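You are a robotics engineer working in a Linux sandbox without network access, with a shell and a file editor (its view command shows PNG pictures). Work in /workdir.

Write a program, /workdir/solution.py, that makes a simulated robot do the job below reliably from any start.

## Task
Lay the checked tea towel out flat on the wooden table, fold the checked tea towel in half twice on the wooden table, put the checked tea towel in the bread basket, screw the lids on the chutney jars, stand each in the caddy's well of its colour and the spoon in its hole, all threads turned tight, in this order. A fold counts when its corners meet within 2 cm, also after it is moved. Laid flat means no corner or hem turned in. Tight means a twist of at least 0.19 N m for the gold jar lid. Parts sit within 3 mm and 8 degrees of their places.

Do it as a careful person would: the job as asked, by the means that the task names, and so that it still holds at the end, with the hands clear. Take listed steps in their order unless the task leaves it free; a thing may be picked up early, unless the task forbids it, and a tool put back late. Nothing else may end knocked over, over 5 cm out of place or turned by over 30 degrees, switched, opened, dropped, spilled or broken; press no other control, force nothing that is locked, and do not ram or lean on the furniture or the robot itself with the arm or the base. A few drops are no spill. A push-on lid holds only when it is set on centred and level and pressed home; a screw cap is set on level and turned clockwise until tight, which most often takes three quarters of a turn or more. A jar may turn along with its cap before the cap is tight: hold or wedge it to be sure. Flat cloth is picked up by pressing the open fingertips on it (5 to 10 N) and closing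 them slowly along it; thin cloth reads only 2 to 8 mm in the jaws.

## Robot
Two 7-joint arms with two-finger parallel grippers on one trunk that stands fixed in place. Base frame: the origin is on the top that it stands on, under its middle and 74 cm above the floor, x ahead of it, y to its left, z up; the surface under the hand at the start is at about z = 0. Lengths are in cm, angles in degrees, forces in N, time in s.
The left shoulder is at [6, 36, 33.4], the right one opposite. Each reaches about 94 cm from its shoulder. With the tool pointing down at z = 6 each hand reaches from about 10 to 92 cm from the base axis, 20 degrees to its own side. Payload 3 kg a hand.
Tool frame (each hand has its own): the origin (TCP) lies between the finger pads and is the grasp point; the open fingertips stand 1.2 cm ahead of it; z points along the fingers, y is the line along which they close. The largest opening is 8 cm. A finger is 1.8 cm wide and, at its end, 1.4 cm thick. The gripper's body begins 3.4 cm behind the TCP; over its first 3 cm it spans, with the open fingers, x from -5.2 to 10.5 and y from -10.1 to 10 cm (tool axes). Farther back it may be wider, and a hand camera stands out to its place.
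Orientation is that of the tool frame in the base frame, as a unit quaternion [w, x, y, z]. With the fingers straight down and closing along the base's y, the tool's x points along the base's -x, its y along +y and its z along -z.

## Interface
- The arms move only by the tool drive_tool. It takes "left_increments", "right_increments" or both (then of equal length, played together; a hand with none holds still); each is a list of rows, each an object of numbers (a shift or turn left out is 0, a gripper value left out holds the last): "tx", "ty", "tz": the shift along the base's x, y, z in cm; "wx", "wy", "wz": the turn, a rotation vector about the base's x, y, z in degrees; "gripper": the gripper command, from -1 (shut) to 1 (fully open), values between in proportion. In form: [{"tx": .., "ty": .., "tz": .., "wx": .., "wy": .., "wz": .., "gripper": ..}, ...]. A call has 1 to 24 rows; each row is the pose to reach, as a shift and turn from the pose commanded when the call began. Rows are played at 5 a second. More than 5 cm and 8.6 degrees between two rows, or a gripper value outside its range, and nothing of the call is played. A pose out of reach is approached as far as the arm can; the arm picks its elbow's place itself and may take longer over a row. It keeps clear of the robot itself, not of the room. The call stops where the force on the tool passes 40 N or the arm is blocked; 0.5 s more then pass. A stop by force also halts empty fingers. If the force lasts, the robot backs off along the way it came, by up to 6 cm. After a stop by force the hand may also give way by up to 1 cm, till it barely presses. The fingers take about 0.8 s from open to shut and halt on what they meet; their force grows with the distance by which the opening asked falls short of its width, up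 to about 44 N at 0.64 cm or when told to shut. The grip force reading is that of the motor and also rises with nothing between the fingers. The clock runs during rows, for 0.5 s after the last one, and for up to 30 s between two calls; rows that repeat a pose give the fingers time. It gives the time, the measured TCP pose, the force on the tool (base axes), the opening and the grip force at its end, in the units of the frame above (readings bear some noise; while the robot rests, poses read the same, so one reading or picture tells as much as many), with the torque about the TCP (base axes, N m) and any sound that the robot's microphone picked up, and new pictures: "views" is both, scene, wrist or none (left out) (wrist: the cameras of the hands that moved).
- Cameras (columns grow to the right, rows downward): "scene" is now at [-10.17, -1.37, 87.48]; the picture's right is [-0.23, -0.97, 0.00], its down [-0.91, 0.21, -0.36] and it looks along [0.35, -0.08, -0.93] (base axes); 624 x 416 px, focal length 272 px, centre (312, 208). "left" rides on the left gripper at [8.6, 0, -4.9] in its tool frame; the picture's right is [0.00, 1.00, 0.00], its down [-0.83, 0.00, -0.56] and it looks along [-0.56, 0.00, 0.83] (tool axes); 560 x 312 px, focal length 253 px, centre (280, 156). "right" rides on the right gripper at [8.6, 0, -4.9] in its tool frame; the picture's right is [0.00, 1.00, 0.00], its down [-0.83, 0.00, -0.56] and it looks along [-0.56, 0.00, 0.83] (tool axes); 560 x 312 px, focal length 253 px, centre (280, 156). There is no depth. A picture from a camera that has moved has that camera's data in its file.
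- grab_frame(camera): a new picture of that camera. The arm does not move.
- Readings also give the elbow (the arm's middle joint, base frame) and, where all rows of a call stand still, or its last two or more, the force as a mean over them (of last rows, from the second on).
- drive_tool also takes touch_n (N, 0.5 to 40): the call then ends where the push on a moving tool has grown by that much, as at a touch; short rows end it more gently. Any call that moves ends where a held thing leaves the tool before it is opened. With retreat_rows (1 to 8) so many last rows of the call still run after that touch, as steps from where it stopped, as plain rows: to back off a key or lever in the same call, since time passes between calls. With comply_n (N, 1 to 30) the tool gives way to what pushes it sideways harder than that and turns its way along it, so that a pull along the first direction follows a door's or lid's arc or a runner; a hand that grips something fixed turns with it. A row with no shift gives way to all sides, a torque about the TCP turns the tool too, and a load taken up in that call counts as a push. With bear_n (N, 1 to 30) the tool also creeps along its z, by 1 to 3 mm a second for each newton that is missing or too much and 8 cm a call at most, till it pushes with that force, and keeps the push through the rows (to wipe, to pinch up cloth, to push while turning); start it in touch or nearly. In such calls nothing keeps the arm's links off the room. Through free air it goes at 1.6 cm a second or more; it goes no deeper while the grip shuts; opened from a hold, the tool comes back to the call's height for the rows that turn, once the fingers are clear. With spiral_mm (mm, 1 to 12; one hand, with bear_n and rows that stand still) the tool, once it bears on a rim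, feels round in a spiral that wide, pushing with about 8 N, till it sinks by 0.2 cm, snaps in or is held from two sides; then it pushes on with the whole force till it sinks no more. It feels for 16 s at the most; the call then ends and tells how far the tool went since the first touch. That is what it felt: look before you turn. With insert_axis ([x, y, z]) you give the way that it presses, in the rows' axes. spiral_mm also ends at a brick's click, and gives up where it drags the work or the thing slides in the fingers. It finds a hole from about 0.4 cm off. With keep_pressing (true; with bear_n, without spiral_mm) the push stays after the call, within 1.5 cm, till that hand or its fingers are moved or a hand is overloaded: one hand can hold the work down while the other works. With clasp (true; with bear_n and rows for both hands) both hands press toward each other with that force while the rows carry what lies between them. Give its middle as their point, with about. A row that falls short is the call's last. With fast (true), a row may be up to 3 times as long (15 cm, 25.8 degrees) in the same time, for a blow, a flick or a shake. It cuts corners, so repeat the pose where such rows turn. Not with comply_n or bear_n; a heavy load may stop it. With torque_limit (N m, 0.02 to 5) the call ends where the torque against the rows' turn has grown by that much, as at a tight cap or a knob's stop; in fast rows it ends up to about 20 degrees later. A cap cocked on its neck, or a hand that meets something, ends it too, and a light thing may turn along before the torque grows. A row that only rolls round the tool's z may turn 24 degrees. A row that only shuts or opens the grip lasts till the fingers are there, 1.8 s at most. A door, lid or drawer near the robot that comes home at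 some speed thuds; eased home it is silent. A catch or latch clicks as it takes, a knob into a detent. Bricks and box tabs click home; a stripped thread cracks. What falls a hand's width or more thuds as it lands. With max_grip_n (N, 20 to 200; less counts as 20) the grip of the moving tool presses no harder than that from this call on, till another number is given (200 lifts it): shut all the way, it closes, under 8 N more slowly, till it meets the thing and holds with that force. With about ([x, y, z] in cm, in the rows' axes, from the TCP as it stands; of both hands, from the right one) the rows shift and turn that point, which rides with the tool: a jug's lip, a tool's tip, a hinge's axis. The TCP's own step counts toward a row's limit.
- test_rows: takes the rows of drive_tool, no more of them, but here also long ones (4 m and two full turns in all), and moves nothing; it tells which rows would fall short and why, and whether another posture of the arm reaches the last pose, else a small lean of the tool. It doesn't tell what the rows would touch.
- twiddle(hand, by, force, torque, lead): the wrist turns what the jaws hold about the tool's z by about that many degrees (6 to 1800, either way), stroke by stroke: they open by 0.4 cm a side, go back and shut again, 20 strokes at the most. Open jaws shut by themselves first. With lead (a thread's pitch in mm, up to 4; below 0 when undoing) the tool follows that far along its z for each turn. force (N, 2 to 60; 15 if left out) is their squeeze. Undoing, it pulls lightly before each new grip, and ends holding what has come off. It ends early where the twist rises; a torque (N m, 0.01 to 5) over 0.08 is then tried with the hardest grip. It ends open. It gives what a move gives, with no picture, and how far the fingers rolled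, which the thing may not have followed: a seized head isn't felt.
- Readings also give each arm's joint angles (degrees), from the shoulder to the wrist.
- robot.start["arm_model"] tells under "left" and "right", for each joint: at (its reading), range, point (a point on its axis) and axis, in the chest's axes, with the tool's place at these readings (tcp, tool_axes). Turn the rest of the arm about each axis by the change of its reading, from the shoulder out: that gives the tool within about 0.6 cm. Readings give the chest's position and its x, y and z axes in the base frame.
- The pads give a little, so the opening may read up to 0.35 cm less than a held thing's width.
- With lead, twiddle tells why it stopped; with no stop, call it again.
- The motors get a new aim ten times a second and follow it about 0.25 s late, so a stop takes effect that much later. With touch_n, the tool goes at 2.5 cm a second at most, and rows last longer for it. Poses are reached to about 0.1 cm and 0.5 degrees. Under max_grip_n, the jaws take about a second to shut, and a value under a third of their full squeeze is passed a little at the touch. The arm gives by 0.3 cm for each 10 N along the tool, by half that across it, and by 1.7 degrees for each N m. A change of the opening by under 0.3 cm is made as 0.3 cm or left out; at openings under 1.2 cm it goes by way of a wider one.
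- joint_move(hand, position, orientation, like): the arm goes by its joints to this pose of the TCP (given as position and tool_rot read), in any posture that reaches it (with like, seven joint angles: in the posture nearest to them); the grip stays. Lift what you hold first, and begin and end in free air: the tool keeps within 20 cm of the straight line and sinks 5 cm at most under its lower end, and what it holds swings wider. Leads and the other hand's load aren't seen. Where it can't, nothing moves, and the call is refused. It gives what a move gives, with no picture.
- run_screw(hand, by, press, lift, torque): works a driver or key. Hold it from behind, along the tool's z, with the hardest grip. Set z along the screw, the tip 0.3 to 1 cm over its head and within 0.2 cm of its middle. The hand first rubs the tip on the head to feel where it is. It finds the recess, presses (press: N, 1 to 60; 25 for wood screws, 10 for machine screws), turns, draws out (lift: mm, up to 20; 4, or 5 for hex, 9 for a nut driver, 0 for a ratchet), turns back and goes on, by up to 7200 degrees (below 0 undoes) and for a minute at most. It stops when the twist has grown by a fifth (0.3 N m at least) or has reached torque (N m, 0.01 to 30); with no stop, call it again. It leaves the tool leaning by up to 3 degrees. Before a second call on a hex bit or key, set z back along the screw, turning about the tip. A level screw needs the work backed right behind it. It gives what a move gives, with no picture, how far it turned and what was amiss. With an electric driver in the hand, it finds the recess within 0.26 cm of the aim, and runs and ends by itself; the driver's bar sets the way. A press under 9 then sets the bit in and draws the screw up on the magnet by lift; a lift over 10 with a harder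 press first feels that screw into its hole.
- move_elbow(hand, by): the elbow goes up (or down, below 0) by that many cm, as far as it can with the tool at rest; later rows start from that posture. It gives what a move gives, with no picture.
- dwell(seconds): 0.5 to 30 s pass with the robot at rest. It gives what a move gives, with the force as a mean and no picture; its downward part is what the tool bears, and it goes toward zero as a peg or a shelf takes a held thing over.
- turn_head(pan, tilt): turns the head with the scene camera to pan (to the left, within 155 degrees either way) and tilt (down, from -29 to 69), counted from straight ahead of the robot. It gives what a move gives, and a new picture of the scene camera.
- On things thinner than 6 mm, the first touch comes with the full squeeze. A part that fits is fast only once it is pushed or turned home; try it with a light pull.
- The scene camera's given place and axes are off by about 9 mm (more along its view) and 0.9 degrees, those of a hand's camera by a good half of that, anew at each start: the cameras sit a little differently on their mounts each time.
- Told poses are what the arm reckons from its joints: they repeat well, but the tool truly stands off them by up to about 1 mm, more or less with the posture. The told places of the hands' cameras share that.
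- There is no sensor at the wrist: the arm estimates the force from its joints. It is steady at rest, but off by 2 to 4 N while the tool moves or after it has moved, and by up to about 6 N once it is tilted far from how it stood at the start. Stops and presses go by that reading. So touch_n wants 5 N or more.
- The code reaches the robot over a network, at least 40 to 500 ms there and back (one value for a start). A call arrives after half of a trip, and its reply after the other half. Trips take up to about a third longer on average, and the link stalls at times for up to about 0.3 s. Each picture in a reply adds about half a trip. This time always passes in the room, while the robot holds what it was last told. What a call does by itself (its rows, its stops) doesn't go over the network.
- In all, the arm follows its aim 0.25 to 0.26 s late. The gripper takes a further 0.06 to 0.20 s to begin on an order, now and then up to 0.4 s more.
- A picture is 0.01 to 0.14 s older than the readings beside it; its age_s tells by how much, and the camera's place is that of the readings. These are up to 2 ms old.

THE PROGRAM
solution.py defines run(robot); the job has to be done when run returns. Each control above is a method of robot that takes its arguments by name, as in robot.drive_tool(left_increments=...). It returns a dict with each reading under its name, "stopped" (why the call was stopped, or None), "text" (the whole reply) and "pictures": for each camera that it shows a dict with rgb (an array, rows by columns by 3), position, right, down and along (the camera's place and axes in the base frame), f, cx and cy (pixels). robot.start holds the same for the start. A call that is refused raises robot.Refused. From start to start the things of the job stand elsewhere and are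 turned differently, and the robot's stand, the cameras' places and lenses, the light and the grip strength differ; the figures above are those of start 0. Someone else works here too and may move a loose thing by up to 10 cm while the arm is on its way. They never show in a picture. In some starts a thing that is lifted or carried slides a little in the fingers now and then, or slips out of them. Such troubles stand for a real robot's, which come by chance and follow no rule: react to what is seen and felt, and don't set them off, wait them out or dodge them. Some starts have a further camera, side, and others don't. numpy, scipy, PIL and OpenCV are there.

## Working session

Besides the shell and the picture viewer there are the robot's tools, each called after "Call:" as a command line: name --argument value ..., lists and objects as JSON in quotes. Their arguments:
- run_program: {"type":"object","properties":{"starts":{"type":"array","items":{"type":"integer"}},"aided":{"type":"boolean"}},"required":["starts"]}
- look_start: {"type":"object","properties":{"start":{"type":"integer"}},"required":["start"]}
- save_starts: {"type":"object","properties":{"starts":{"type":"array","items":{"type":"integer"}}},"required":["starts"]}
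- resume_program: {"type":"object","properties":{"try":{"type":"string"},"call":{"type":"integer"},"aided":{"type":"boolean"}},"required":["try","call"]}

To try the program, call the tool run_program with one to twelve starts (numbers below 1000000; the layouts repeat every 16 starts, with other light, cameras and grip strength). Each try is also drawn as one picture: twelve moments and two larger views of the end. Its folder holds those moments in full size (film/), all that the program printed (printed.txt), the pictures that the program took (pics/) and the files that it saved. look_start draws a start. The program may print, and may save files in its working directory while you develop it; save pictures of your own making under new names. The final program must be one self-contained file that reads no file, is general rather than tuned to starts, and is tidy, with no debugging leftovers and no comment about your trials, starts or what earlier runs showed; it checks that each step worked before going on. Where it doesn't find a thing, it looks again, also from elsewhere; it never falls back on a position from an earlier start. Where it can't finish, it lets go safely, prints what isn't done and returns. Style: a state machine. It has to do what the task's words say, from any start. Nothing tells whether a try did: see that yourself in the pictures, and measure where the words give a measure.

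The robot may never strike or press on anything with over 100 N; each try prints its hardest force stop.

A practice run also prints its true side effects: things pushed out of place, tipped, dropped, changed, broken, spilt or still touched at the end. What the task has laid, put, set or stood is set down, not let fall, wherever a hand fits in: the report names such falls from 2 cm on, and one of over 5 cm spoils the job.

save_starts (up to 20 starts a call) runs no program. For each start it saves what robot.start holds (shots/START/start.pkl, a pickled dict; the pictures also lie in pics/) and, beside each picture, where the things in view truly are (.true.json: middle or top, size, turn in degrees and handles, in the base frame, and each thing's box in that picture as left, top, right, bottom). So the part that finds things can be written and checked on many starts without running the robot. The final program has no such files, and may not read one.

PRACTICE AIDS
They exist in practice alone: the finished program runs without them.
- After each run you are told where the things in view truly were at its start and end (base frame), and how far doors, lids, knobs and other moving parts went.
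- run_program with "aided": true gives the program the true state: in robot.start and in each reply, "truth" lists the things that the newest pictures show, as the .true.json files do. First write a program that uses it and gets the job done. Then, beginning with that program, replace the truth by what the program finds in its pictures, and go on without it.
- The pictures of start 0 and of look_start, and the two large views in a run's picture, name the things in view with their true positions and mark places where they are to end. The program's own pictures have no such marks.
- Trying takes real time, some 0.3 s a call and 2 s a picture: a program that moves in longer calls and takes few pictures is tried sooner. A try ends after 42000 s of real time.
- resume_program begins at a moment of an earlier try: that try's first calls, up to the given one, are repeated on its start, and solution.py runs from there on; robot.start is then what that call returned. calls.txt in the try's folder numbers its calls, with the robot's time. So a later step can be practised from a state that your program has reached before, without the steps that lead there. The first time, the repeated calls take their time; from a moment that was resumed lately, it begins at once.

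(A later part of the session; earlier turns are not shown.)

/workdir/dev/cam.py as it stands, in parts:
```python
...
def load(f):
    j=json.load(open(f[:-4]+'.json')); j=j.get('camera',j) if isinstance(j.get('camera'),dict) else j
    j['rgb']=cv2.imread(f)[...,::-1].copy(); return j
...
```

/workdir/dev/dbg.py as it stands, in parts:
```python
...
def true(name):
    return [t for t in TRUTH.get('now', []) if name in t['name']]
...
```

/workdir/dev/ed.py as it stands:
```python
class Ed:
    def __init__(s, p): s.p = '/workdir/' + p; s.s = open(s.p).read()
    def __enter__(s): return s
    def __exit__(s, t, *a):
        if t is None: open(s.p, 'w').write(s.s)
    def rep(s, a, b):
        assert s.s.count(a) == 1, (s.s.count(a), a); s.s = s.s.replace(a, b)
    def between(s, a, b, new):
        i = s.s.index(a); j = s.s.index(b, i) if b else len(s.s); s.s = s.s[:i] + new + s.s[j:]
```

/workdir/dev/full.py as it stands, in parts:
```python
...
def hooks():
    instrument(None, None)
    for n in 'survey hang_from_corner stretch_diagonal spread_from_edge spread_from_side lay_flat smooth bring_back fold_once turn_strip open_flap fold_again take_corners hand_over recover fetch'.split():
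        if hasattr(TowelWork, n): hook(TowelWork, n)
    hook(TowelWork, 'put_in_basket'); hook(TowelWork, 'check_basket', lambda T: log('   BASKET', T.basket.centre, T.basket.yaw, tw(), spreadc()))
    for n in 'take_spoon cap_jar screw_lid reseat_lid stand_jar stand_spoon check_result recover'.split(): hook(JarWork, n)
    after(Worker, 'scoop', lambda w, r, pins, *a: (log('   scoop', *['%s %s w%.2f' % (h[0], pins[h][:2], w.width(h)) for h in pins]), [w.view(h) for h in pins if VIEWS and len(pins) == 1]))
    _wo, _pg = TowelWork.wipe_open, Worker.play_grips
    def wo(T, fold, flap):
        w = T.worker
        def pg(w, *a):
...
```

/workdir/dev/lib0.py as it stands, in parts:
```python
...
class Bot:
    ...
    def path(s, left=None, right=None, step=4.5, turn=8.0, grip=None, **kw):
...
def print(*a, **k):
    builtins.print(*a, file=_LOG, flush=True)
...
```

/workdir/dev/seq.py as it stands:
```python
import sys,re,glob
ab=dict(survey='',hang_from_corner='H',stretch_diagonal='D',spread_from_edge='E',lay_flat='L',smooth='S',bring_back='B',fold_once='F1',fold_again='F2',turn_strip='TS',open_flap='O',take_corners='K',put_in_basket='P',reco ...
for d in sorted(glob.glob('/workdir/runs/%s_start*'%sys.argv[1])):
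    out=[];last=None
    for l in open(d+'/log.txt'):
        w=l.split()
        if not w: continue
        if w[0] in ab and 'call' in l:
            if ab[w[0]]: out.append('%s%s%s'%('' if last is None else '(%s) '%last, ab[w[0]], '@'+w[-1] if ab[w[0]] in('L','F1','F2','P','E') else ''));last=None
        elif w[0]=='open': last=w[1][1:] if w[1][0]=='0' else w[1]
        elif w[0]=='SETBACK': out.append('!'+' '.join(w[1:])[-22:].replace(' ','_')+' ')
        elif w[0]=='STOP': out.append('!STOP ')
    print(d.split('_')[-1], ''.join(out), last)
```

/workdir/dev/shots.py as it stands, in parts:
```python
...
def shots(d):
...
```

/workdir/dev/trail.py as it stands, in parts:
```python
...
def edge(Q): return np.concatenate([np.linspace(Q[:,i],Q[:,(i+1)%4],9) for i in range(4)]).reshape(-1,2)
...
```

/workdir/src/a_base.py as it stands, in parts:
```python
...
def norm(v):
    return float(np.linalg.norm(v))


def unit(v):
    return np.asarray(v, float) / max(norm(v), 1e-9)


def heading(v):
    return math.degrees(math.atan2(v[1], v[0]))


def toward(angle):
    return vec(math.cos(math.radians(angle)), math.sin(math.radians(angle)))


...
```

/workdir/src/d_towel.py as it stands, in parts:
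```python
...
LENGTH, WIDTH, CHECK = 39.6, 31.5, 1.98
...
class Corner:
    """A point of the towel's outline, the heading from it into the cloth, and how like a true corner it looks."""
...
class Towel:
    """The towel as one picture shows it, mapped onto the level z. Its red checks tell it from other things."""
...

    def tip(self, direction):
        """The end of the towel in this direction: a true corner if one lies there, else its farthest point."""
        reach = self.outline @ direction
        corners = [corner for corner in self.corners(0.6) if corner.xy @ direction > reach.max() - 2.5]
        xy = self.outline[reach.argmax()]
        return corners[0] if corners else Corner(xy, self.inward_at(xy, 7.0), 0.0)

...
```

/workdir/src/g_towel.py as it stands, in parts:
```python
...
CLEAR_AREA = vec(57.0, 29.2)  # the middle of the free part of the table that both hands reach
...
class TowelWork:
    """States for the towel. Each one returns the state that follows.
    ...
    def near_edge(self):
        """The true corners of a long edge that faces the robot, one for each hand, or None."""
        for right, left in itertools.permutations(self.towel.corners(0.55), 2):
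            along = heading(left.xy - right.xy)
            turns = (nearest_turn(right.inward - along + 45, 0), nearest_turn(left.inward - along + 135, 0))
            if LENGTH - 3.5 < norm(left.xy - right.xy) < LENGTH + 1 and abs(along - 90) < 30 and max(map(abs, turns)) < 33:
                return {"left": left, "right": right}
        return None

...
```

```bash
cd /workdir; sed -i "s/fold_once turn_strip open_flap/fold_once turn_strip stretch_strip open_flap/" dev/full.py; sed -i "s/turn_strip='TS',/turn_strip='TS',stretch_strip='SS',/" dev/seq.py; cat dev/shots.py; cat dev/env.py; python3 dev/seq.py 176; cat dev/clib.py | head -60; ls runs | tail -30; nproc; free -g
```

```text
"""shots(rundir) -> [(state, nth, call, camera, View, truth)]"""
from env import *
import json,os,pickle,re
def shots(d):
    lenses={h:Lens() for h in HANDS}; states=[(0,'init')]
    for l in open(d+'/log.txt'):
        k,_,v=l.partition(' ')
        if k=='MOUNTS':
            for L,m in zip(lenses.values(),eval(v)): L.mount=np.array(m)
        if k=='WOOD':
            for L,m in zip(lenses.values(),eval(v)): L.wood=np.array(m)
        m=re.match(r'^([a-z_]+) .*?([0-9.]+) call (\d+)$',l)
        if m: states.append((float(m[2]),m[1]))
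    calls=[l.split() for l in open(d+'/calls.txt') if 'grab_frame' in l]
    fs=sorted((f for f in glob.glob(d+'/pics/*.png') if '/000_' not in f),key=lambda f:int(os.path.basename(f).split('_')[0]))
    calls=calls[-len(fs):]
    try: G=[t[1] for t in pickle.load(open(d+'/truth.pkl','rb')) if t[0] is None]
    except Exception: G=[]
    G=([None]*len(fs)+G)[-len(fs):]
    out=[]
    for f,c,g in zip(fs,calls,G):
        cam=f[:-4].split('_')[-1]
        if cam not in HANDS: continue
        past=[s for t,s in states if t<=float(c[1])-.25]
        def view(f=f,cam=cam):
            j=json.load(open(f[:-4]+'.json')); j['rgb']=cv2.imread(f)[...,::-1].copy(); return View(j,lenses[cam])
        out.append((past[-1],past.count(past[-1]),int(c[0]),cam,view,g))
    return out
def topmap(view,lo,hi,cell=.1,z=.3):
    g=Grid(vec(*lo),vec(*hi),cell); im=np.nan_to_num(view.sample(g.xy,z))
    return (255*(im/255)**.75).transpose(1,0,2)[::-1,::-1]   # x up, y left
if __name__=='__main__':
    cols,cell=int(sys.argv[1]),float(sys.argv[2]); b=list(map(float,sys.argv[3].split(','))); ims=[];lab=[]
    for a in sys.argv[4:]:
        run,st,sel=a.split(':')
        for d in sorted(glob.glob('/workdir/runs/%s*'%run)):
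            S=[s for s in shots(d) if re.match(st,s[0]+str(s[1]))]
            for s in (S if sel=='' else [S[int(i)] for i in sel.split(',') if -len(S)<=int(i)<len(S)]):
                ims.append(topmap(s[4](),b[:2],b[2:],cell) if cell<1 else cv2.resize(255*(s[4]().rgb/255)**.75,None,fx=cell-1,fy=cell-1,interpolation=cv2.INTER_AREA)); lab.append('%s %s %d'%(d.split('start')[-1],s[0][:8],s[2]))
    grid(ims,cols,'/tmp/m.png',lab)
import sys,glob; sys.path.insert(0,'/workdir/dev')
from data import pics,grid
for _f in sorted(glob.glob('/workdir/src/[a-y]_*.py')): exec(compile(open(_f).read(),_f,'exec'))
np.set_printoptions(precision=2,suppress=True,linewidth=200)
def tt(T,name): return [t for t in T if name in t['name'] and 'centre' in t]
start43 (.31) HD(.47) E@99(.69) L@125(.98) B(1.00) F1@159!STOP (.50) TS(.50) B(.51) F2@217O(.27) KP@267C!ot_slide_into_its_well r!ot_slide_into_its_well r None
start44 (.31) H!3.0,_-145.6,_0.0,_0.0] r(.31) HD(.43) E@117(.72) L@145(.98) B(1.00) F1@178(.51) TS(.51) B(.52) F2@232O(.27) KP@282C!STOP !ld_thing_left_the_tool r None
start45 (.31) HD(.41) E@91(.68) L@119(.97) B(1.00) F1@152(.51) TS(.51) B(.51) F2@207O!STOP !e_from_after_the_stop) (.24) r!STOP !e_from_after_the_stop) r(.24) HD(.25) E@280(.40) HD(.45) E@327(.55) HD!_the_hand_at_the_towel (.26) r None
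start46 (.31) HD(.46) E@91(.69) L@116(.97) B(.98) F1@150(.50) TS(.51) B(.52) F2@205O(.25) KP@255C!ot_slide_into_its_well r None
start47 (.31) HD(.45) E@91(.67) L@117(.97) S(1.00) F1@151(.52) TS(.50) B(.51) F2@206O(.26) KP@256C None
start48 (.31) HD(.42) E@91(.69) L@116!STOP (.96) S(.99) S(1.00) B(.99) F1@167(.50) TS(.51) B(.49) B(.49) HD(.31) E@258(.24) H!STOP !STOP D(.38) E@302(.62) HD(.28) E@345 .42
start49 (.31) HD(.46) E@91(.70) L@119(.97) S(.99) F1@152(.51) TS(.50) B(.52) F2@206O(.26) B(.27) KP@277C None
start50 (.31) HD(.43) E@91(.67) HD(.42) E@145(.50) HD(.42) E@189(.51) HD(.40) E@230(.71) HD(.41) E@284 .45
start51 (.31) HD(.47) E@102(.76) L@130(.95) S(.99) S(1.00) B(1.00) F1@178(.51) TS(.51) B(.51) F2@233O(.27) KP@283C None
start52 (.31) HD(.46) E@91(.69) L@119(.97) B(.99) F1@153(.50) TS(.52) B(.51) F2@208O(.26) KP@258C None
MOUNTS = {}
def tw():
    t = true('towel'); return '' if not t else 'open %.2f top %.1f ' % (t[0]['lies_open'], t[0]['top_z']) + str(t[0]['own_corners']).replace(' ', '')
def instrument(w, T):
    _look = TowelWork.look; _over = TowelWork.look_over
    def look(self, hand, xy, *a, **k):
        return report(self, hand, _look(self, hand, xy, *a, **k))
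    def over(self, xy):
        r = _over(self, xy); return r if hasattr(r, 'told') else report(self, 'over', r)
    TowelWork.look_over = over
    def report(self, hand, r):
        s = ''; r.told = 1
        if r.found:
            b, st = r.rectangle(); s = '%s %.1fx%.1f y%.1f s%.2f e%.2f' % (b.centre, b.depth, b.breadth, b.yaw, st, r.evenness(b) if min(b.depth, b.breadth) > 8 else 0) + ' ' + ' '.join('(%.1f,%.1f|%.2f)' % (*c.xy, c.likeness) for c in r.corners(.6))
        log('   look', hand[0], r.found and r.whole, s, '\n        ', tw(), spreadc() if self.stage > 2 else ''); return r
    TowelWork.look = look
    _p = Worker.pinch
    def pinch(self, g, *a, **k):
        try: return _p(self, g, *a, **k)
        finally: log('   pinch', *['%s %s w%.2f' % (h[0], g[h][[0, 1, 3]], self.width(h)) for h in g])
    Worker.pinch = pinch
    _t = TowelWork.tauten
    def taut(self, l):
        r = _t(self, l); log('   taut %.1f' % r, self.worker.force('left')); return r
    TowelWork.tauten = taut
def machine(w, T, state, limit=14, stop=()):
    n = 0
    while state and n < limit and state.__name__ not in stop:
        n += 1; log(state.__name__, w.reading['time_s'], 'call', NCALL[0])
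        try: state = state()
        except Setback as e:
            log('SETBACK', e)
            try: T.recover()
            except Setback as e: log('SETBACK in recover', e)
            state = T.survey
    log('end', w.reading['time_s'], 'call', NCALL[0], round(time.time() - _T0))
    pickle.dump(TRUTH.get('all'), open('truth.pkl', 'wb'))
def restore(robot):
    """dev/resume.txt: one line per resume, 'rundir stage laid state stop1,stop2'"""
    spec = open('/workdir/dev/resume.txt').read().split('\n')[variant()].split(); log(spec)
    w = Worker(robot); w.reading = dict(w.reading); w.reading['pictures'] = pickle.load(open('/workdir/shots/0/start.pkl', 'rb'))['pictures']
    J = JarWork(w); T = TowelWork(w); instrument(w, T)
    for line in open('/workdir/runs/%s/log.txt' % spec[0]):
        k, _, v = line.partition(' ')
        if k in ('MOUNTS', 'WOOD', 'POSTS'): log(line.strip()); v = eval(v)
        if k == 'MOUNTS':
            for l, m in zip(w.lenses.values(), v): l.mount = np.array(m)
        if k == 'WOOD':
            for l, m in zip(w.lenses.values(), v): l.wood = np.array(m)
        if k == 'POSTS': w.posts = [tuple(p) for p in v]
    T.place = CLEAR_AREA if len(spec) < 5 or "EDGE" not in spec[-1] else vec(50, 45); T.stage = int(spec[1]); T.laid = bool(int(spec[2])); NCALL[0] = int(spec[3])
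    if 'left_position' not in w.reading: w.call('dwell', seconds=0.5)
    return w, J, T, spec[4:]
def see(w, tag):
    w.call('grab_frame', camera='scene'); log('  ', tag, tw())
def watch(w):
    _c, _g = Worker.carry, Worker.grip
    def carry(self, *a, **k):
        _c(self, *a, **k); see(self, 'carried')
    def grip(self, h, o, **k):
167_start37
168_start37
169_start37
170_start37
171_start37
172_start37
173_start37
174_start37
175_start13
175_start39
176_start43
176_start44
176_start45
176_start46
176_start47
176_start48
176_start49
176_start50
176_start51
176_start52
177_start45
178_start45
179_start45
180_start49
181_start22
181_start32
181_start39
181_start43
181_start44
181_start46
2
               total        used        free      shared  buff/cache   available
Mem:               3           0           3           0           0           3
Swap:              0           0           0
```

```bash
cd /workdir/dev; python3 shots.py 5 0.15 33,0,80,56 176_start:survey2:0; grep -A3 '^survey' ../runs/176_start50/log.txt | sed -n 5,9p | cut -c1-250
```

```text
--
survey  176.4 call 109
   look l True [56.02 29.44] 24.7x35.0 y2.8 s7.30 e0.23 (42.8,46.7|0.87) (68.6,48.9|0.67) (58.3,46.9|0.63) 
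         open 0.67 top 4.4 [[47.1,7.6,0.1],[65.9,14.3,0.1],[68.5,48.7,0.4],[42.8,46.5,0.2]] 
hang_from_corner  187.0 call 116
```

View /tmp/m.png

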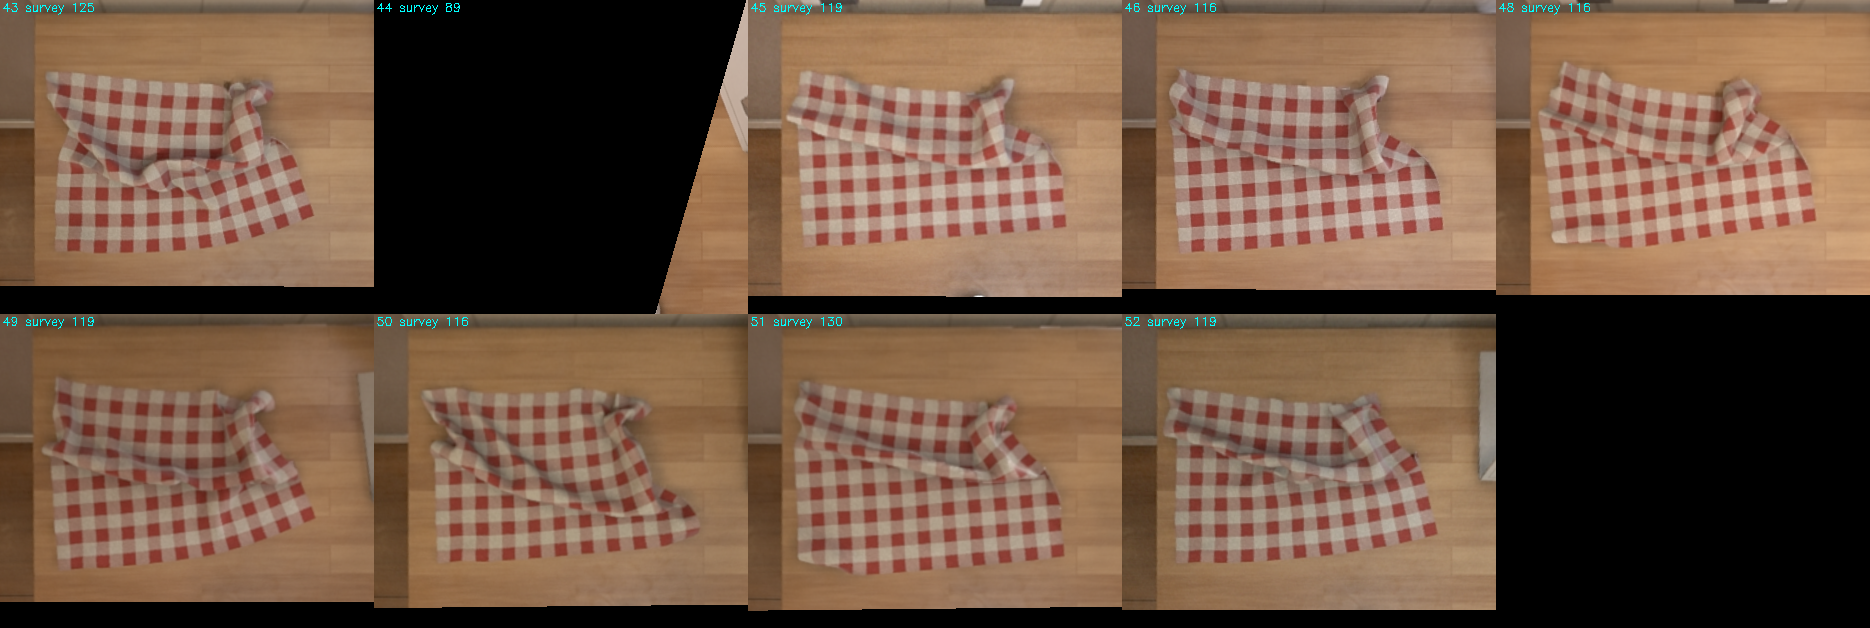

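```bash
cd /workdir; cat > /tmp/e.py <<'EOF'
import sys; sys.path.insert(0,'/workdir/dev')
from ed import Ed
with Ed('src/d_towel.py') as e:
    e.rep('''    def tip(self, direction):''','''    def edge_end(self, corner, side):
        """The corner at the end of a straight long edge, though it be rumpled; or None. `side` is 1 for the left edge."""
        xy, way, step = corner.xy, toward(corner.inward + 45 * side), LENGTH / 8
        for _ in range(7):
            ring = self.outline[np.abs(np.linalg.norm(self.outline - xy, axis=1) - step) < 0.11] - xy
            if not len(ring) or (ring @ way).max() < 0.94 * step:
                return None
            way = unit(ring[(ring @ way).argmax()])
            xy = xy + step * way
        return Corner(xy + step * way, heading(way) - 135 * side, 0.0)

    def tip(self, direction):''')
with Ed('src/g_towel.py') as e:
    e.rep('''        """The true corners of a long edge that faces the robot, one for each hand, or None."""
        for right, left in itertools.permutations(self.towel.corners(0.55), 2):
''','''        """The corners of a long edge that faces the robot, one for each hand, or None."""
        corners = self.towel.corners(0.55)
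        pairs = list(itertools.permutations(corners, 2))
        pairs += [(corner, self.towel.edge_end(corner, side))[::side] for corner in corners for side in (1, -1)]
        for right, left in filter(all, pairs):
''')
EOF
python3 /tmp/e.py; cat > dev/v20.py <<'EOF'
from shots import *
class W: pass
for run in sys.argv[1:]:
  for d in sorted(glob.glob('/workdir/runs/%s*'%run)):
    try: S=shots(d)
    except Exception as e: continue
    for i,s in enumerate(S):
        if s[0]=='survey' and i and S[i-1][0] in('spread_from_edge',):
            T=TowelWork.__new__(TowelWork); T.towel=Towel(s[4](),CLEAR_AREA)
            if not T.towel.found: continue
            e=T.near_edge(); t=[x for x in (s[5] or []) if 'towel' in x['name']]
            c=np.array(t[0]['own_corners'])[:,:2] if t else None
            print(d[-11:],s[2],t and t[0]['lies_open'], e and [(h,k.xy,round(k.likeness,2),c is not None and round(np.linalg.norm(c-k.xy,axis=1).min(),1)) for h,k in e.items() if k.likeness<.6])
EOF
cd dev; python3 v20.py 176; grep -l spread_from_edge ../runs/1[3-7]*/log.txt | cut -d/ -f3 | cut -c1-3 | uniq -c
```

```text
176_start43 125 0.69 []
176_start44 145 0.72 []
176_start45 119 0.68 []
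176_start45 292 0.4 None
176_start45 339 0.55 None
176_start46 116 0.69 []
176_start48 116 0.69 []
176_start48 270 0.24 None
176_start48 314 0.62 None
176_start49 119 0.7 []
176_start50 116 0.67 [('right', array([45.98,  7.21]), 0.0, np.float64(1.2))]
176_start50 157 0.5 None
176_start50 201 0.51 None
176_start50 256 0.71 None
176_start51 130 0.76 []
176_start52 119 0.69 []
     10 133
      6 134
     10 135
      9 136
      6 137
     10 159
      1 169
     10 176
```

```bash
cd /workdir/dev; python3 v20.py 133 134 135 136 137 159 2>&1 | grep -v '\[\]' | awk '$3>0.56' | cut -c1-150; cat k2.py; cat flib.py | head -40
```

```text
135_start22 125 0.69 [('right', array([52.01,  8.54]), np.float64(0.58), np.float64(1.7))]
135_start22 227 0.62 [('right', array([50.29,  5.55]), 0.0, np.float64(2.6))]
135_start26 117 0.66 [('right', array([49.52,  8.33]), 0.0, np.float64(10.2))]
135_start26 223 0.74 None
135_start27 125 0.77 None
135_start30 125 0.7 None
135_start33 288 0.71 [('right', array([46.44,  6.38]), 0.0, np.float64(6.4))]
136_start16 118 0.84 [('right', array([45.55,  8.82]), 0.0, np.float64(3.4))]
136_start17 121 0.72 None
136_start18 122 0.78 None
136_start18 161 0.59 None
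136_start18 220 0.71 None
136_start19 118 0.82 [('left', array([39.28, 46.72]), 0.0, np.float64(2.9)), ('right', array([45.71,  7.67]), np.float64(0.58), np.float64(3.3))]
136_start22 129 0.8 [('left', array([39.56, 47.32]), 0.0, np.float64(3.3))]
136_start24 122 0.78 [('right', array([44.87,  7.27]), 0.0, np.float64(6.4))]
159_start34 380 0.63 [('left', array([46.54, 48.45]), 0.0, np.float64(1.5))]
def until(T, name, state='survey', n=12):
    state = getattr(T, state)
    for _ in range(n):
        if state is None or state.__name__ == name: return
        if state.__name__ == 'hang_from_corner': break
        state = state()
    raise Setback('did not get to ' + name)
def spy(w, xy=(38, 22), z=24, yaw=50, lean=30):
    w.travel('right', [view_pose(vec(*xy), z, yaw, lean)], over=22)
def stepwise(w, cam='right'):
    def carry(self, step=3.0, **paths):
        if list(paths) == ['left'] and np.ndim(paths['left']) == 2:
            for p in paths['left']: _carry(self, step, left=p); self.view(cam)
        else: _carry(self, step, **paths)
    Worker.carry = carry
_carry = Worker.carry
def normal(): Worker.carry = _carry
def seen(T): T.find_towel(); log('   misfit %.2f' % T.misfit(T.stage), 'call', NCALL[0])
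def sweep(T, pts, yaw=-52, lean=0, opening=0, roll=0, step=1.0):
    w = T.worker
    path = [pose(p[:2], p[2] + FINGERTIP, yaw, lean, roll) for p in pts]
    w.travel('left', at_height(path[0], 8), over=12, opening=opening)
    for p in path:
        w.move(left=p, step=step); w.view('right'); log('   ', tw())
    w.lift('left', 12)
def sweep2(T, pts, lean=0, turn=38, watch=True, step=1.0):
    """pts: (way along the sweep from its start, tip height)"""
    w = T.worker; towel = T.find_towel(); box = T.box = towel.rectangle()[0]; far = box.corners()[2]
    path = [pose(far - 19 * box.ahead + 0.5 * box.left + s * toward(box.yaw - 42.5), FINGERTIP + up, box.yaw + turn, lean) for s, up in pts]
    w.travel('left', at_height(path[0], 8), over=12, opening=0)
    if watch:
        spy(w, (40, 27), 11, 50, 35)
        for p in path: w.move(left=p, step=step); w.view('right')
        w.park('right')
    else: w.move(left=path, step=step)
    w.lift('left', 12); seen(T)
def presscrease(T, ins=0.7, sides=(2.0, -2.0)):
    w = T.worker; towel = T.find_towel(); box = T.box = towel.rectangle()[0]
    spy(w, (46, 22), 9, 80, 40); w.view('right')
    for side in sides:
        p = pose(box.point(ins - box.depth / 2, side), FINGERTIP + .45, box.yaw)
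        w.travel('left', at_height(p, 6), over=6 if side != sides[0] else 12, opening=8); w.press_down({'left': p}, 8.0); w.view('right'); w.lift('left', 6); w.view('right'); log('   ', tw())
    w.move(right=shifted(w.pose('right'), (0, -15), 10))
def spreadc():
    t = true('towel')
    if not t: return ''
    c = np.array(t[0]['own_corners']); return 'SPREAD %.2f' % np.linalg.norm(c[:, None] - c, axis=2).max()
def see(w, tag):
    w.call('grab_frame', camera='scene'); log('  ', tag, tw(), spreadc())
def go(T, n, state='survey'): _wt(T, getattr(T, state), T.survey, n)
def offs(w, tag, cam='scene'):
    w.call('grab_frame', camera=cam); t = true('towel')
    if not t: log('  ', tag, 'unseen'); return
    c = np.array(t[0]['own_corners']); log('  ', tag, 'c2', c[2], *['%d:(%.1f,%.1f,%.1f)' % (i, *(c[i] - c[2])) for i in (3, 0, 1)], spreadc(), 'mid', t[0]['centre'], 'w %.2f %.2f' % (w.width('left'), w.width('right')), 'call', NCALL[0])
```

```bash
cd /workdir; for s in 44 39; do echo == $s; grep -v '^MOUNTS\|^WOOD\|^POSTS' runs/181_start$s/log.txt | cut -c1-170 | head -24; ls runs/181_start$s/pics | grep png | tr '\n' ' ' | cut -c1-900; done; cat dev/j3.py; python3 - <<'EOF'
import json,glob
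f=glob.glob('/workdir/shots/0/pics/*scene*.true.json')[0]
for t in json.load(open(f)) if isinstance(json.load(open(f)),list) else json.load(open(f))['things']:
    if 'spoon' in t['name']: print(t)
EOF
```

```text
== 44
cal green 0.0 
[array([-0.55,  0.35, -0.65,  0.15, -0.06,  0.07]), array([-0.5 , -0.39, -0.05, -0.45, -0.06,  0.56])]
take_spoon green 50.6 
  STOP 72.6 stopped in row 21 (left hand): the held thing left the tool; the commanded pose is now the measured one
SETBACK take_spoon stopped in row 21 (left hand): the held thing left the tool
SETBACK choose_step the spoon has slipped from the hand
take_spoon green 72.6 
SETBACK take_spoon the spoon is no longer where it was
take_spoon green 81.0 
    noreach l [ 26.   6.  28. -45. -26.   0.] -> [  3.  -9.  17. -94. -40.   0.] [38, -13, 16, 138, 7, 80, 5] row 3, 4 (row 3: the arm would meet the other arm; short by 
    noreach l [ 26.   6.  28. -45. -26.   0.] -> [  3.  -9.  17. -94. -40.   0.] [38, -13, 16, 138, 7, 80, 5] row 5, 6, 7 (row 5: the arm would meet the other arm; short 
    noreach l [   7.   -4.   18. -101.  -30.    0.] -> [  7.  -9.  17. -70. -40.   0.] [59, 7, 32, 134, -9, 71, -5] row 2, 3 (row 2: the arm would meet the other arm; sho
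    noreach l [   7.   -4.   18. -101.  -30.    0.] -> [  7.  -9.  17. -70. -40.   0.] [59, 7, 32, 134, -9, 71, -5] row 5, 6, 7 (row 5: the arm would meet the other arm; 
SETBACK take_spoon the spoon is no longer where it was
take_spoon green 94.2 
    noreach l [  -1.   -8.   17. -118.  -40.   -0.] -> [ 26.   6.  28. -45. -26.   0.] [51, 34, 58, 115, -31, 91, 8] row 2, 3, 4 (row 2: the arm would meet the other arm;
    noreach l [  -1.   -8.   17. -118.  -40.   -0.] -> [ 26.   6.  28. -45. -26.   0.] [51, 34, 58, 115, -31, 91, 8] row 2, 3, 4, 5, 6, 7 (row 2: the arm would meet the r
SETBACK take_spoon the spoon is no longer where it was
end ['screwing the lid on the green jar', 'screwing the lid on the red jar', 'standing the green jar in its well', 'standing the red jar in its well', 'standing the spoon
000_left.png 000_right.png 000_scene.png 005_right.png 008_right.png 012_right.png 015_right.png 018_right.png 022_right.png 025_right.png 032_left.png 036_left.png 039_left.png 042_left.png 046_left.png 049_left.png 052_left.png 060_left.png 063_left.png 067_left.png 074_left.png 079_left.png 082_left.png 086_left.png 090_left.png 093_left.png 112_left.png 124_left.png 127_left.png 131_left.png 
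== 39
cal green 0.0 
[array([ 0.19, -0.29, -0.77,  0.2 ,  0.03,  0.06]), array([-0.33,  0.13,  0.08,  0.47, -0.41,  0.3 ])]
take_spoon green 51.8 
    noreach r [ 38. -52.  30.  30.  -0.  -0.] -> [ 26.  14.  28.  45. -26.   0.] [-13, -33, -13, 155, -8, 58, -50] row 2, 3 (row 2: the arm would meet the other arm; shor
    noreach r [ 38. -52.  30.  30.  -0.  -0.] -> [ 26.  14.  28.  45. -26.   0.] [-13, -33, -13, 155, -8, 58, -50] row 5, 6, 7 (row 5: the arm would meet the other arm; s
cap_jar green 79.6 [0.24 0.02]
    lid dz 0.01 [0.  0.  2.6]
screw_lid green 106.4 [0.24 0.02]
    noreach r [ 31.  20.   8. 138.  -0.  -0.] -> [ 26.  14.  28.  45. -26.   0.] [42, 36, 25, 112, -24, 37, -56] row 2, 3, 4 (row 2: the arm would meet the other arm; sho
    noreach r [ 31.  20.   8. 138.  -0.  -0.] -> [ 26.  14.  28.  45. -26.   0.] [42, 36, 25, 112, -24, 37, -56] row 5, 6, 7 (row 5: the arm would meet the other arm; sho
cap_jar red 171.4 [0.24 0.02]
    noreach r [25.  6. 18. 80. -0. -0.] -> [  8.  18.   2. 113.   0.   0.] [29, 0, 37, 144, 0, 36, -14] row 1, 2 (row 1: the arm would meet the other arm; short by 2.2 cm
    noreach r [25.  6. 18. 80. -0. -0.] -> [  8.  18.   2. 103.   0.   0.] [29, 0, 37, 144, 0, 36, -14] row 1, 2 (row 1: the arm would meet the other arm; short by 2.2 cm
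    lid dz 0.03 [0.  0.  2.6]
screw_lid red 198.0 [0.24 0.02]
    noreach r [ 23.  19.   8. 144.  -0.   0.] -> [ 26.  14.  28.  45. -26.   0.] [50, 31, 22, 120, -20, 34, -58] row 3, 4, 5 (row 3: the arm would meet the other arm; sho
    noreach r [ 23.  19.   8. 144.  -0.   0.] -> [ 26.  14.  28.  45. -26.   0.] [50, 31, 22, 120, -20, 34, -58] row 6, 7, 8 (row 6: the arm would meet the other arm; sho
stand_jar red 263.6 [0.24 0.02]
    jar dz 0.04 est [0.14 0.06] tcp [0.14 0.13] jar [0.08 0.2 ] 3.2 lid [-0.02  0.2 ] tilt 1 F [-0.2 -2.   0.9] yaw 166 166 g 31.7
    noreach r [ 26.   8.  13.  45. -22.   0.] -> [ 26.  14.  28.  45. -26.   0.] [38, 19, 25, 125, -1, 58, 19] row 2, 3 (row 2: the arm would meet the other arm; short by
    noreach r [ 26.   8.  13.  45. -22.   0.] -> [ 26.  14.  28.  45. -26.   0.] [38, 19, 25, 125, -1, 58, 19] row 5, 6, 7 (row 5: the arm would meet the other arm; short
stand_jar green 296.5 [0.24 0.02]
    jar dz 0.00 est [ 0.1  -0.05] tcp [0.14 0.03] jar [0.02 0.1 ] 3.2 lid [0.02 0.1 ] tilt 0 F [ 0.6  0.  -1.9] yaw 166 166 g 31.7
stand_spoon green 324.6 [0.24 0.02]
000_left.png 000_right.png 000_scene.png 005_right.png 008_right.png 012_right.png 015_right.png 018_right.png 022_right.png 025_right.png 033_left.png 036_left.png 040_left.png 043_left.png 046_left.png 050_left.png 053_left.png 061_left.png 064_left.png 068_left.png 075_left.png 087_right.png 093_right.png 103_right.png 108_right.png 113_right.png 157_right.png 169_right.png 179_right.png 183_right.png 189_right.png 230_right.png 233_right.png 236_right.png 245_right.png 251_right.png 261_right.png 264_right.png 267_right.png 276_right.png 282_right.png 291_left.png 294_left.png 297_left.png 301_left.png 304_left.png 307_left.png 310_left.png 313_left.png 316_left.png 319_left.png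 322_left.png 325_left.png 329_left.png 
def run(robot):
    w = Worker(robot); J = JarWork(w); fails = 0
    _fd = Worker.feel_down
    def fd(self, hand, z, **k):
        r = _fd(self, hand, z, **k); tell(self, hand, z); return r
    Worker.feel_down = fd
    def tell(w, hand, z):
        if hand == 'left' or not w.holds('right', 4.5, 5.8): return
        p, F = w.pose(hand), w.force(hand); w.view('right'); col = 'cilantro' if J.colour == 'green' else 'tomato'
        if not true(col) or not true('caddy'): w.call('grab_frame', camera='scene')
        try:
            j = true(col)[0]; jc = np.array(j['centre']); L = min(true('gold'), key=lambda x: norm(np.array(x['centre'])[:2] - jc[:2]))
            if J.stage[J.colour] == OPEN: log('    lid dz %.2f' % (p[2] - z - 1), np.array(L['centre']) - jc); return
            c = true('caddy')[0]; well = min((np.array(c['centre'][:2]) + s * WELL_OFFSET * toward(c['yaw'] + 90) for s in (-1, 1)), key=lambda q: norm(q - J.caddy.wells[J.colour]))
            log('    jar dz %.2f' % (p[2] - z - .7), 'est', J.caddy.wells[J.colour] - well, 'tcp', p[:2] - well, 'jar', jc[:2] - well, jc[2], 'lid', np.array(L['centre'][:2]) - well, 'tilt', j.get('tilt'), 'F', F, 'yaw %d %d' % (J.taken_at[3], p[3]), 'g', w.reading['right_gripper_force'])
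        except Exception as e: log('    ?', repr(e))
    _pl = JarWork.press_on_lid
    def pl(self, jar):
        r = _pl(self, jar); return r
    JarWork.press_on_lid = pl
    def cal():
        J.calibrate_cameras(); log([l.mount for l in w.lenses.values()]); return J.choose_step
    state = cal
    while state and fails < 5:
        if state.__name__ != 'choose_step': log(state.__name__, J.colour, w.reading['time_s'], J.spoon_tip if J.spoon_tip is not None else '')
        try: state = state()
        except Setback as e:
            log('SETBACK', state.__name__, e); fails += 1
            try: J.recover()
            except Setback as e: log('SETBACK in recover', e)
            state = state if state is cal else J.choose_step
    log('end', J.undone(), w.reading['time_s'], round(time.time() - _T0))
    pickle.dump(TRUTH.get('all'), open('truth.pkl', 'wb'))
{'name': 'chutney spoon', 'centre': [19.4, 14.4, 6.3], 'size': [2.1, 0.8, 11.9], 'yaw': -85.0, 'tilt': 0, 'foot_top_z': [0.4, 12.3], 'box': [237, 213, 249, 224]}
```

```bash
cd /workdir; tail -22 runs/181_start39/log.txt | cut -c1-170 | grep -v noreach | tail -9; python3 - <<'EOF'
import pickle,sys
sys.path.insert(0,'dev')
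for s in (44,39):
    T=pickle.load(open('runs/181_start%d/truth.pkl'%s,'rb')); last=None
    for t,L in T:
        for x in L:
            if 'chutney spoon' in x['name'] and 'centre' in x:
                k=(tuple(round(v) for v in x['centre']))
                if k!=last: print(s,t,{a:x[a] for a in x if a not in('name','box')}); last=k
EOF
ls runs/181_start44 runs/181_start44/film; sed -n 70,82p runs/181_start44/calls.txt | cut -c1-120
```

```text
SETBACK stand_spoon stopped in row 11 (left hand): the held thing left the tool
SETBACK choose_step the spoon has slipped from the hand
take_spoon green 332.9 
SETBACK take_spoon the spoon is no longer where it was
take_spoon green 340.1 
SETBACK take_spoon the spoon is no longer where it was
take_spoon green 349.1 
SETBACK take_spoon the spoon is not to be seen
end ['standing the spoon in its hole'] 362.7 440
44 2.9 {'centre': [19.4, 14.3, 6.3], 'size': [2.1, 0.8, 11.9], 'yaw': -90.0, 'tilt': 0, 'foot_top_z': [0.4, 12.3]}
44 64.9 {'centre': [19.5, 14.3, 6.4], 'size': [2.1, 0.8, 11.9], 'yaw': -87.0, 'tilt': 0, 'foot_top_z': [0.4, 12.3]}
44 66.1 {'centre': [19.5, 14.2, 9.4], 'size': [2.1, 0.8, 11.9], 'yaw': -87.0, 'tilt': 0, 'foot_top_z': [3.5, 15.3]}
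44 67.4 {'centre': [18.9, 11.0, 13.4], 'size': [2.1, 0.8, 11.9], 'yaw': -86.0, 'tilt': 1, 'foot_top_z': [7.4, 19.3]}
44 72.6 {'centre': [65.5, 41.8, 0.5], 'size': [2.1, 0.8, 11.9], 'yaw': -86.0, 'tilt': 90, 'foot_top_z': [0.0, 0.9]}
39 2.9 {'centre': [19.6, 15.8, 6.3], 'size': [2.1, 0.8, 11.9], 'yaw': -84.0, 'tilt': 0, 'foot_top_z': [0.4, 12.3]}
39 67.1 {'centre': [19.6, 15.8, 8.0], 'size': [2.1, 0.8, 11.9], 'yaw': -81.0, 'tilt': 1, 'foot_top_z': [2.0, 13.9]}
39 68.5 {'centre': [19.5, 12.4, 12.0], 'size': [2.1, 0.8, 11.9], 'yaw': -82.0, 'tilt': 1, 'foot_top_z': [6.1, 18.0]}
39 73.3 {'centre': [58.2, 40.1, 8.6], 'size': [2.1, 0.8, 11.9], 'yaw': 12.0, 'tilt': 2, 'foot_top_z': [2.7, 14.6]}
39 332.9 {'centre': [42.8, 17.9, 0.4], 'size': [2.1, 0.8, 11.9], 'yaw': -13.0, 'tilt': 90, 'foot_top_z': [-0.2, 1.0]}
runs/181_start44:
calls.txt
film
film.png
log.txt
pics
printed.txt
solution.py
truth.pkl

runs/181_start44/film:
00_0s.png
01_13s.png
02_20s.png
03_34s.png
04_41s.png
05_54s.png
06_59s.png
07_73s.png
08_78s.png
09_91s.png
10_97s.png
11_103s.png
70 77.5 s drive_tool
71 77.6 s grab_frame
72 78.1 s test_rows
73 81.0 s drive_tool
74 81.1 s grab_frame
75 81.2 s test_rows
76 83.8 s drive_tool
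77 83.9 s grab_frame
78 84.3 s test_rows
79 85.5 s drive_tool
80 85.6 s grab_frame
81 86.1 s test_rows
82 86.2 s test_rows
```

```bash
cd /workdir; cat src/a_base.py | sed -n 1,191p; cat src/b_view.py; grep -n ' 72.6\| 72.5' runs/181_start44/calls.txt; grep -n ' 332.[0-9]' runs/181_start39/calls.txt
```

```text
"""Folds the tea towel into the bread basket, closes the chutney jars and fills the caddy.

Lengths are in cm, angles in degrees and forces in N, all in the base frame. A pose is
[x, y, z, yaw, lean, roll]: with the last three at zero the fingers point down and close along y;
lean tips them toward the heading `yaw` (away from the hand camera), roll toward `yaw` + 90.
"""
import contextlib
import itertools
import math

import cv2
import numpy as np
from scipy import ndimage
from scipy.optimize import least_squares
from scipy.spatial.transform import Rotation

HANDS = ("left", "right")
SHOULDER = {"left": np.array([6.0, 36.0]), "right": np.array([6.0, -36.0])}
MID_YAW = {"left": -45.0, "right": 45.0}  # middle of the wrist's range, counted from the arm's heading
YAW_RANGE = 135.0
MAX_ROWS = 24
ROW_KEYS = ("tx", "ty", "tz", "wx", "wy", "wz")


class Setback(Exception):
    """A step did not work as planned; the state machine looks again and repeats it."""


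class OutOfReach(Setback):
    """A hand did not get to a pose."""


# ---------------------------------------------------------------- geometry

def vec(*values):
    return np.array(values, float)


def norm(v):
    return float(np.linalg.norm(v))


def unit(v):
    return np.asarray(v, float) / max(norm(v), 1e-9)


def heading(v):
    return math.degrees(math.atan2(v[1], v[0]))


def toward(angle):
    return vec(math.cos(math.radians(angle)), math.sin(math.radians(angle)))


def left_of(v):
    return vec(-v[1], v[0])


def nearest_turn(angle, wanted, period=360.0):
    """The angle, changed by whole periods, that lies nearest to `wanted`."""
    return (angle - wanted + period / 2) % period - period / 2 + wanted


def pose(xy, z, yaw=0.0, lean=0.0, roll=0.0):
    return vec(xy[0], xy[1], z, yaw, lean, roll)


def shifted(p, xy=(0.0, 0.0), z=0.0, yaw=0.0):
    return p + pose(xy, z, yaw)


def at_height(p, z):
    return pose(p, z, *p[3:])


def rotation(p):
    return Rotation.from_euler("ZXY", [p[3], p[5], 180.0 - p[4]], degrees=True)


def mid_yaw(hand, xy):
    """The yaw at which the wrist stands in the middle of its range over this place."""
    return heading(np.asarray(xy[:2]) - SHOULDER[hand]) + MID_YAW[hand]


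def gripper_value(opening):
    return float(np.clip(opening / 4.0 - 1.0, -1.0, 1.0))


def rows_along(poses, opening=None):
    """The rows that lead from the first of these poses through the others."""
    rows, turn = [], np.zeros(3)
    for p in poses[1:]:
        short = (rotation(p) * rotation(poses[0]).inv()).as_rotvec(degrees=True)
        turn = min((short + 360 * k * unit(short) for k in (-1, 0, 1)), key=lambda t, last=turn: norm(t - last))
        rows.append(dict(zip(ROW_KEYS, map(float, np.r_[p[:3] - poses[0][:3], turn]))))
        if opening is not None:
            rows[-1]["gripper"] = gripper_value(opening)
    return rows


# ---------------------------------------------------------------- motion

class Arms:
    """Moves the hands through poses and keeps the newest readings."""

    def __init__(self, robot):
        self.robot = robot
        self.reading = robot.start

    def call(self, name, **arguments):
        try:
            reply = getattr(self.robot, name)(**arguments)
        except self.robot.Refused as refusal:
            raise Setback(f"{name} was refused: {refusal}") from refusal
        if "left_position" in reply:
            self.reading = reply
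        return reply

    def rotation(self, hand):
        w, x, y, z = self.reading[hand + "_tool_rot"]
        return Rotation.from_quat([x, y, z, w])

    def pose(self, hand):
        position = self.reading[hand + "_position"]
        yaw, roll, pitch = self.rotation(hand).as_euler("ZXY", degrees=True)
        return vec(*position, nearest_turn(yaw, mid_yaw(hand, position)), nearest_turn(180.0 - pitch, 0.0), roll)

    def width(self, hand):
        return self.reading[hand + "_width"]

    def force(self, hand):
        return np.array(self.reading[hand + "_ft_force"], float)

    def stopped_by(self, words):
        return words in (self.reading["stopped"] or "")

    def play(self, rows, **options):
        """Plays raw rows, given for each hand; tells whether all of them were played."""
        increments = {hand + "_increments": list(hand_rows) for hand, hand_rows in rows.items()}
        return not self.call("drive_tool", **increments, **options)["stopped"]

    def _steps(self, paths, step):
        """Cuts the hands' paths into equally many poses that are short enough for a row each."""
        steps = {hand: [self.pose(hand)] for hand in paths}
        for index in range(max(len(path) for path in paths.values())):
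            goals = [path[min(index, len(path) - 1)] for path in paths.values()]
            changes = [goal - steps[hand][-1] for hand, goal in zip(paths, goals)]
            count = math.ceil(max(max(norm(c[:3]) / step, np.abs(c[3:]).sum() / 8.3, 1e-3) for c in changes))
            for hand, change in zip(paths, changes):
                start = steps[hand][-1]
                steps[hand] += [start + change * i / count for i in range(1, count + 1)]
        return steps

    def move(self, step=4.5, opening=None, touch_n=None, max_grip_n=None, **paths):
        """Moves each named hand to a pose or through a list of poses.

        Returns True on arrival and False where `touch_n` ended the move; any other stop is a setback.
        """
        paths = {hand: np.atleast_2d(np.array(path, float)) for hand, path in paths.items()}
        options = {key: value for key, value in (("touch_n", touch_n), ("max_grip_n", max_grip_n)) if value}
        steps = self._steps(paths, step)
        for first in range(0, len(next(iter(steps.values()))) - 1, MAX_ROWS):
            chunk = {hand: poses[first:first + MAX_ROWS + 1] for hand, poses in steps.items()}
            if not self.play({hand: rows_along(poses, opening) for hand, poses in chunk.items()}, **options):
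                if touch_n and self.stopped_by("as was asked"):
                    return False
                raise Setback(self.reading["stopped"].split(";")[0])
            for hand, poses in chunk.items():
                now = self.pose(hand)
                if norm(now[:3] - poses[-1][:3]) > 1.5 or (rotation(now) * rotation(poses[-1]).inv()).magnitude() > 0.15:
                    raise OutOfReach(f"the {hand} hand fell short of {np.round(poses[-1], 1).tolist()}")
        return True

    def lift(self, hand, z, **options):
        """Raises the hand straight up to this height, if it is lower."""
        if self.pose(hand)[2] < z - 0.2:
            self.move(**{hand: at_height(self.pose(hand), z)}, **options)

    def grip(self, hands, opening, **options):
        hands = [hands] if isinstance(hands, str) else hands
        self.play({hand: [{"gripper": gripper_value(opening)}] * 2 for hand in hands}, **options)

    def reaches(self, hand, path):
        """Tells whether the hand can follow this path from where it is."""
        corners = [self.pose(hand)] + list(np.atleast_2d(np.array(path, float)))
        poses = corners[:1]
        for a, b in zip(corners, corners[1:]):
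            count = math.ceil(max(np.abs(b - a)[3:].sum() / 60.0, 1e-3))
            poses += [a + (b - a) * i / count for i in range(1, count + 1)]
        reply = self.robot.test_rows(**{hand + "_increments": rows_along(poses)})
        return hand + " hand would fall short" not in reply


# ---------------------------------------------------------------- pictures

CAMERA_MOUNT = vec(8.6, 0.0, -4.9)


def view_pose(xy, height, yaw, lean=-30.0):
    """The hand's pose that puts its camera at this height straight over xy."""
    p = pose(xy, height, yaw, lean)
    p[:3] -= rotation(p).apply(CAMERA_MOUNT)
    return p


class Lens:
    """What has been learnt about one camera: how it sits on its mount, and how it sees the table's colour."""

    def __init__(self):
        self.mount = np.zeros(6)
        self.wood = None


class View:
    """One picture with the place and axes of its camera."""

    def __init__(self, picture, lens):
        self.lens = lens
        self.rgb = np.asarray(picture["rgb"], np.float32)
        self.f, self.centre = picture["f"], vec(picture["cx"], picture["cy"]) - 0.5
        self.told_position = np.array(picture["position"], float)
        self.told_axes = Rotation.from_matrix(np.array([picture["right"], picture["down"], picture["along"]]).T)
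        if lens.wood is None:
            lens.wood = np.median(log_chroma(self.rgb).reshape(-1, 2), axis=0)

    @property
    def position(self):
        return self.told_position + self.told_axes.apply(self.lens.mount[:3])

    @property
    def axes(self):
        return (self.told_axes * Rotation.from_rotvec(self.lens.mount[3:], degrees=True)).as_matrix()

    def project(self, points):
        local = (points - self.position) @ self.axes
        return self.centre + self.f * local[..., :2] / np.maximum(local[..., 2:], 1e-3)

    def ground(self, pixels, z):
        """Where the rays of these pixels meet the level z."""
        slopes = (np.asarray(pixels, float) - self.centre) / self.f
        rays = np.concatenate([slopes, np.ones_like(slopes[..., :1])], axis=-1) @ self.axes.T
        return self.position[:2] + rays[..., :2] * (z - self.position[2]) / rays[..., 2:]

    def sample(self, xy, z):
        """The colours at a grid of places; NaN outside the picture."""
        pixels = self.project(with_height(xy, z)).astype(np.float32)
        return cv2.remap(self.rgb, np.clip(pixels, -9, 9999), None, cv2.INTER_LINEAR, borderValue=(np.nan,) * 3)

    def tint(self, rgb):
        """Redness and yellowness of colours, counted from the table's."""
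        chroma = log_chroma(rgb) - self.lens.wood
        return chroma[..., 0], chroma[..., 1]


def with_height(xy, z):
    xy = np.asarray(xy, float)
    return np.concatenate([xy, np.broadcast_to(np.asarray(z, float), xy.shape[:-1])[..., None]], axis=-1)


def log_chroma(rgb):
    logs = np.log(rgb + 6.0)
    return logs[..., :2] - logs[..., 1:]


class Grid:
    """A map of part of the table; rows run along y and columns along x."""

    def __init__(self, low, high, cell):
        self.low, self.cell = np.array(low, float), cell
        self.xy = np.stack(np.meshgrid(*(np.arange(a, b, cell) for a, b in zip(low, high))), axis=-1)

    def disc(self, radius):
        n = round(radius / self.cell)
        return (np.hypot(*np.mgrid[-n:n + 1, -n:n + 1]) <= radius / self.cell).astype(np.uint8)

    def mean_over(self, image, radius):
        disc = self.disc(radius).astype(np.float32)
        return cv2.filter2D(image.astype(np.float32), -1, disc / disc.sum(), borderType=cv2.BORDER_CONSTANT)

    def mean_where(self, image, valid, spread):
        """The mean of the valid cells round each cell; far from them, the mean of them all."""
        total, weight = (cv2.GaussianBlur(np.float32(part), (0, 0), spread / self.cell) for part in (image * valid, valid))
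        return (total + 1e-3 * total.sum() / max(weight.sum(), 1e-6)) / (weight + 1e-3)

    def at(self, image, xy):
        """The image's values at these places; zero off the map."""
        cells = (np.asarray(xy, float) - self.low) / self.cell
        return ndimage.map_coordinates(image.astype(np.float32), [cells[..., 1], cells[..., 0]], order=1)
65:65 72.6 s drive_tool
66:66 72.6 s test_rows
251:251 332.9 s drive_tool
```

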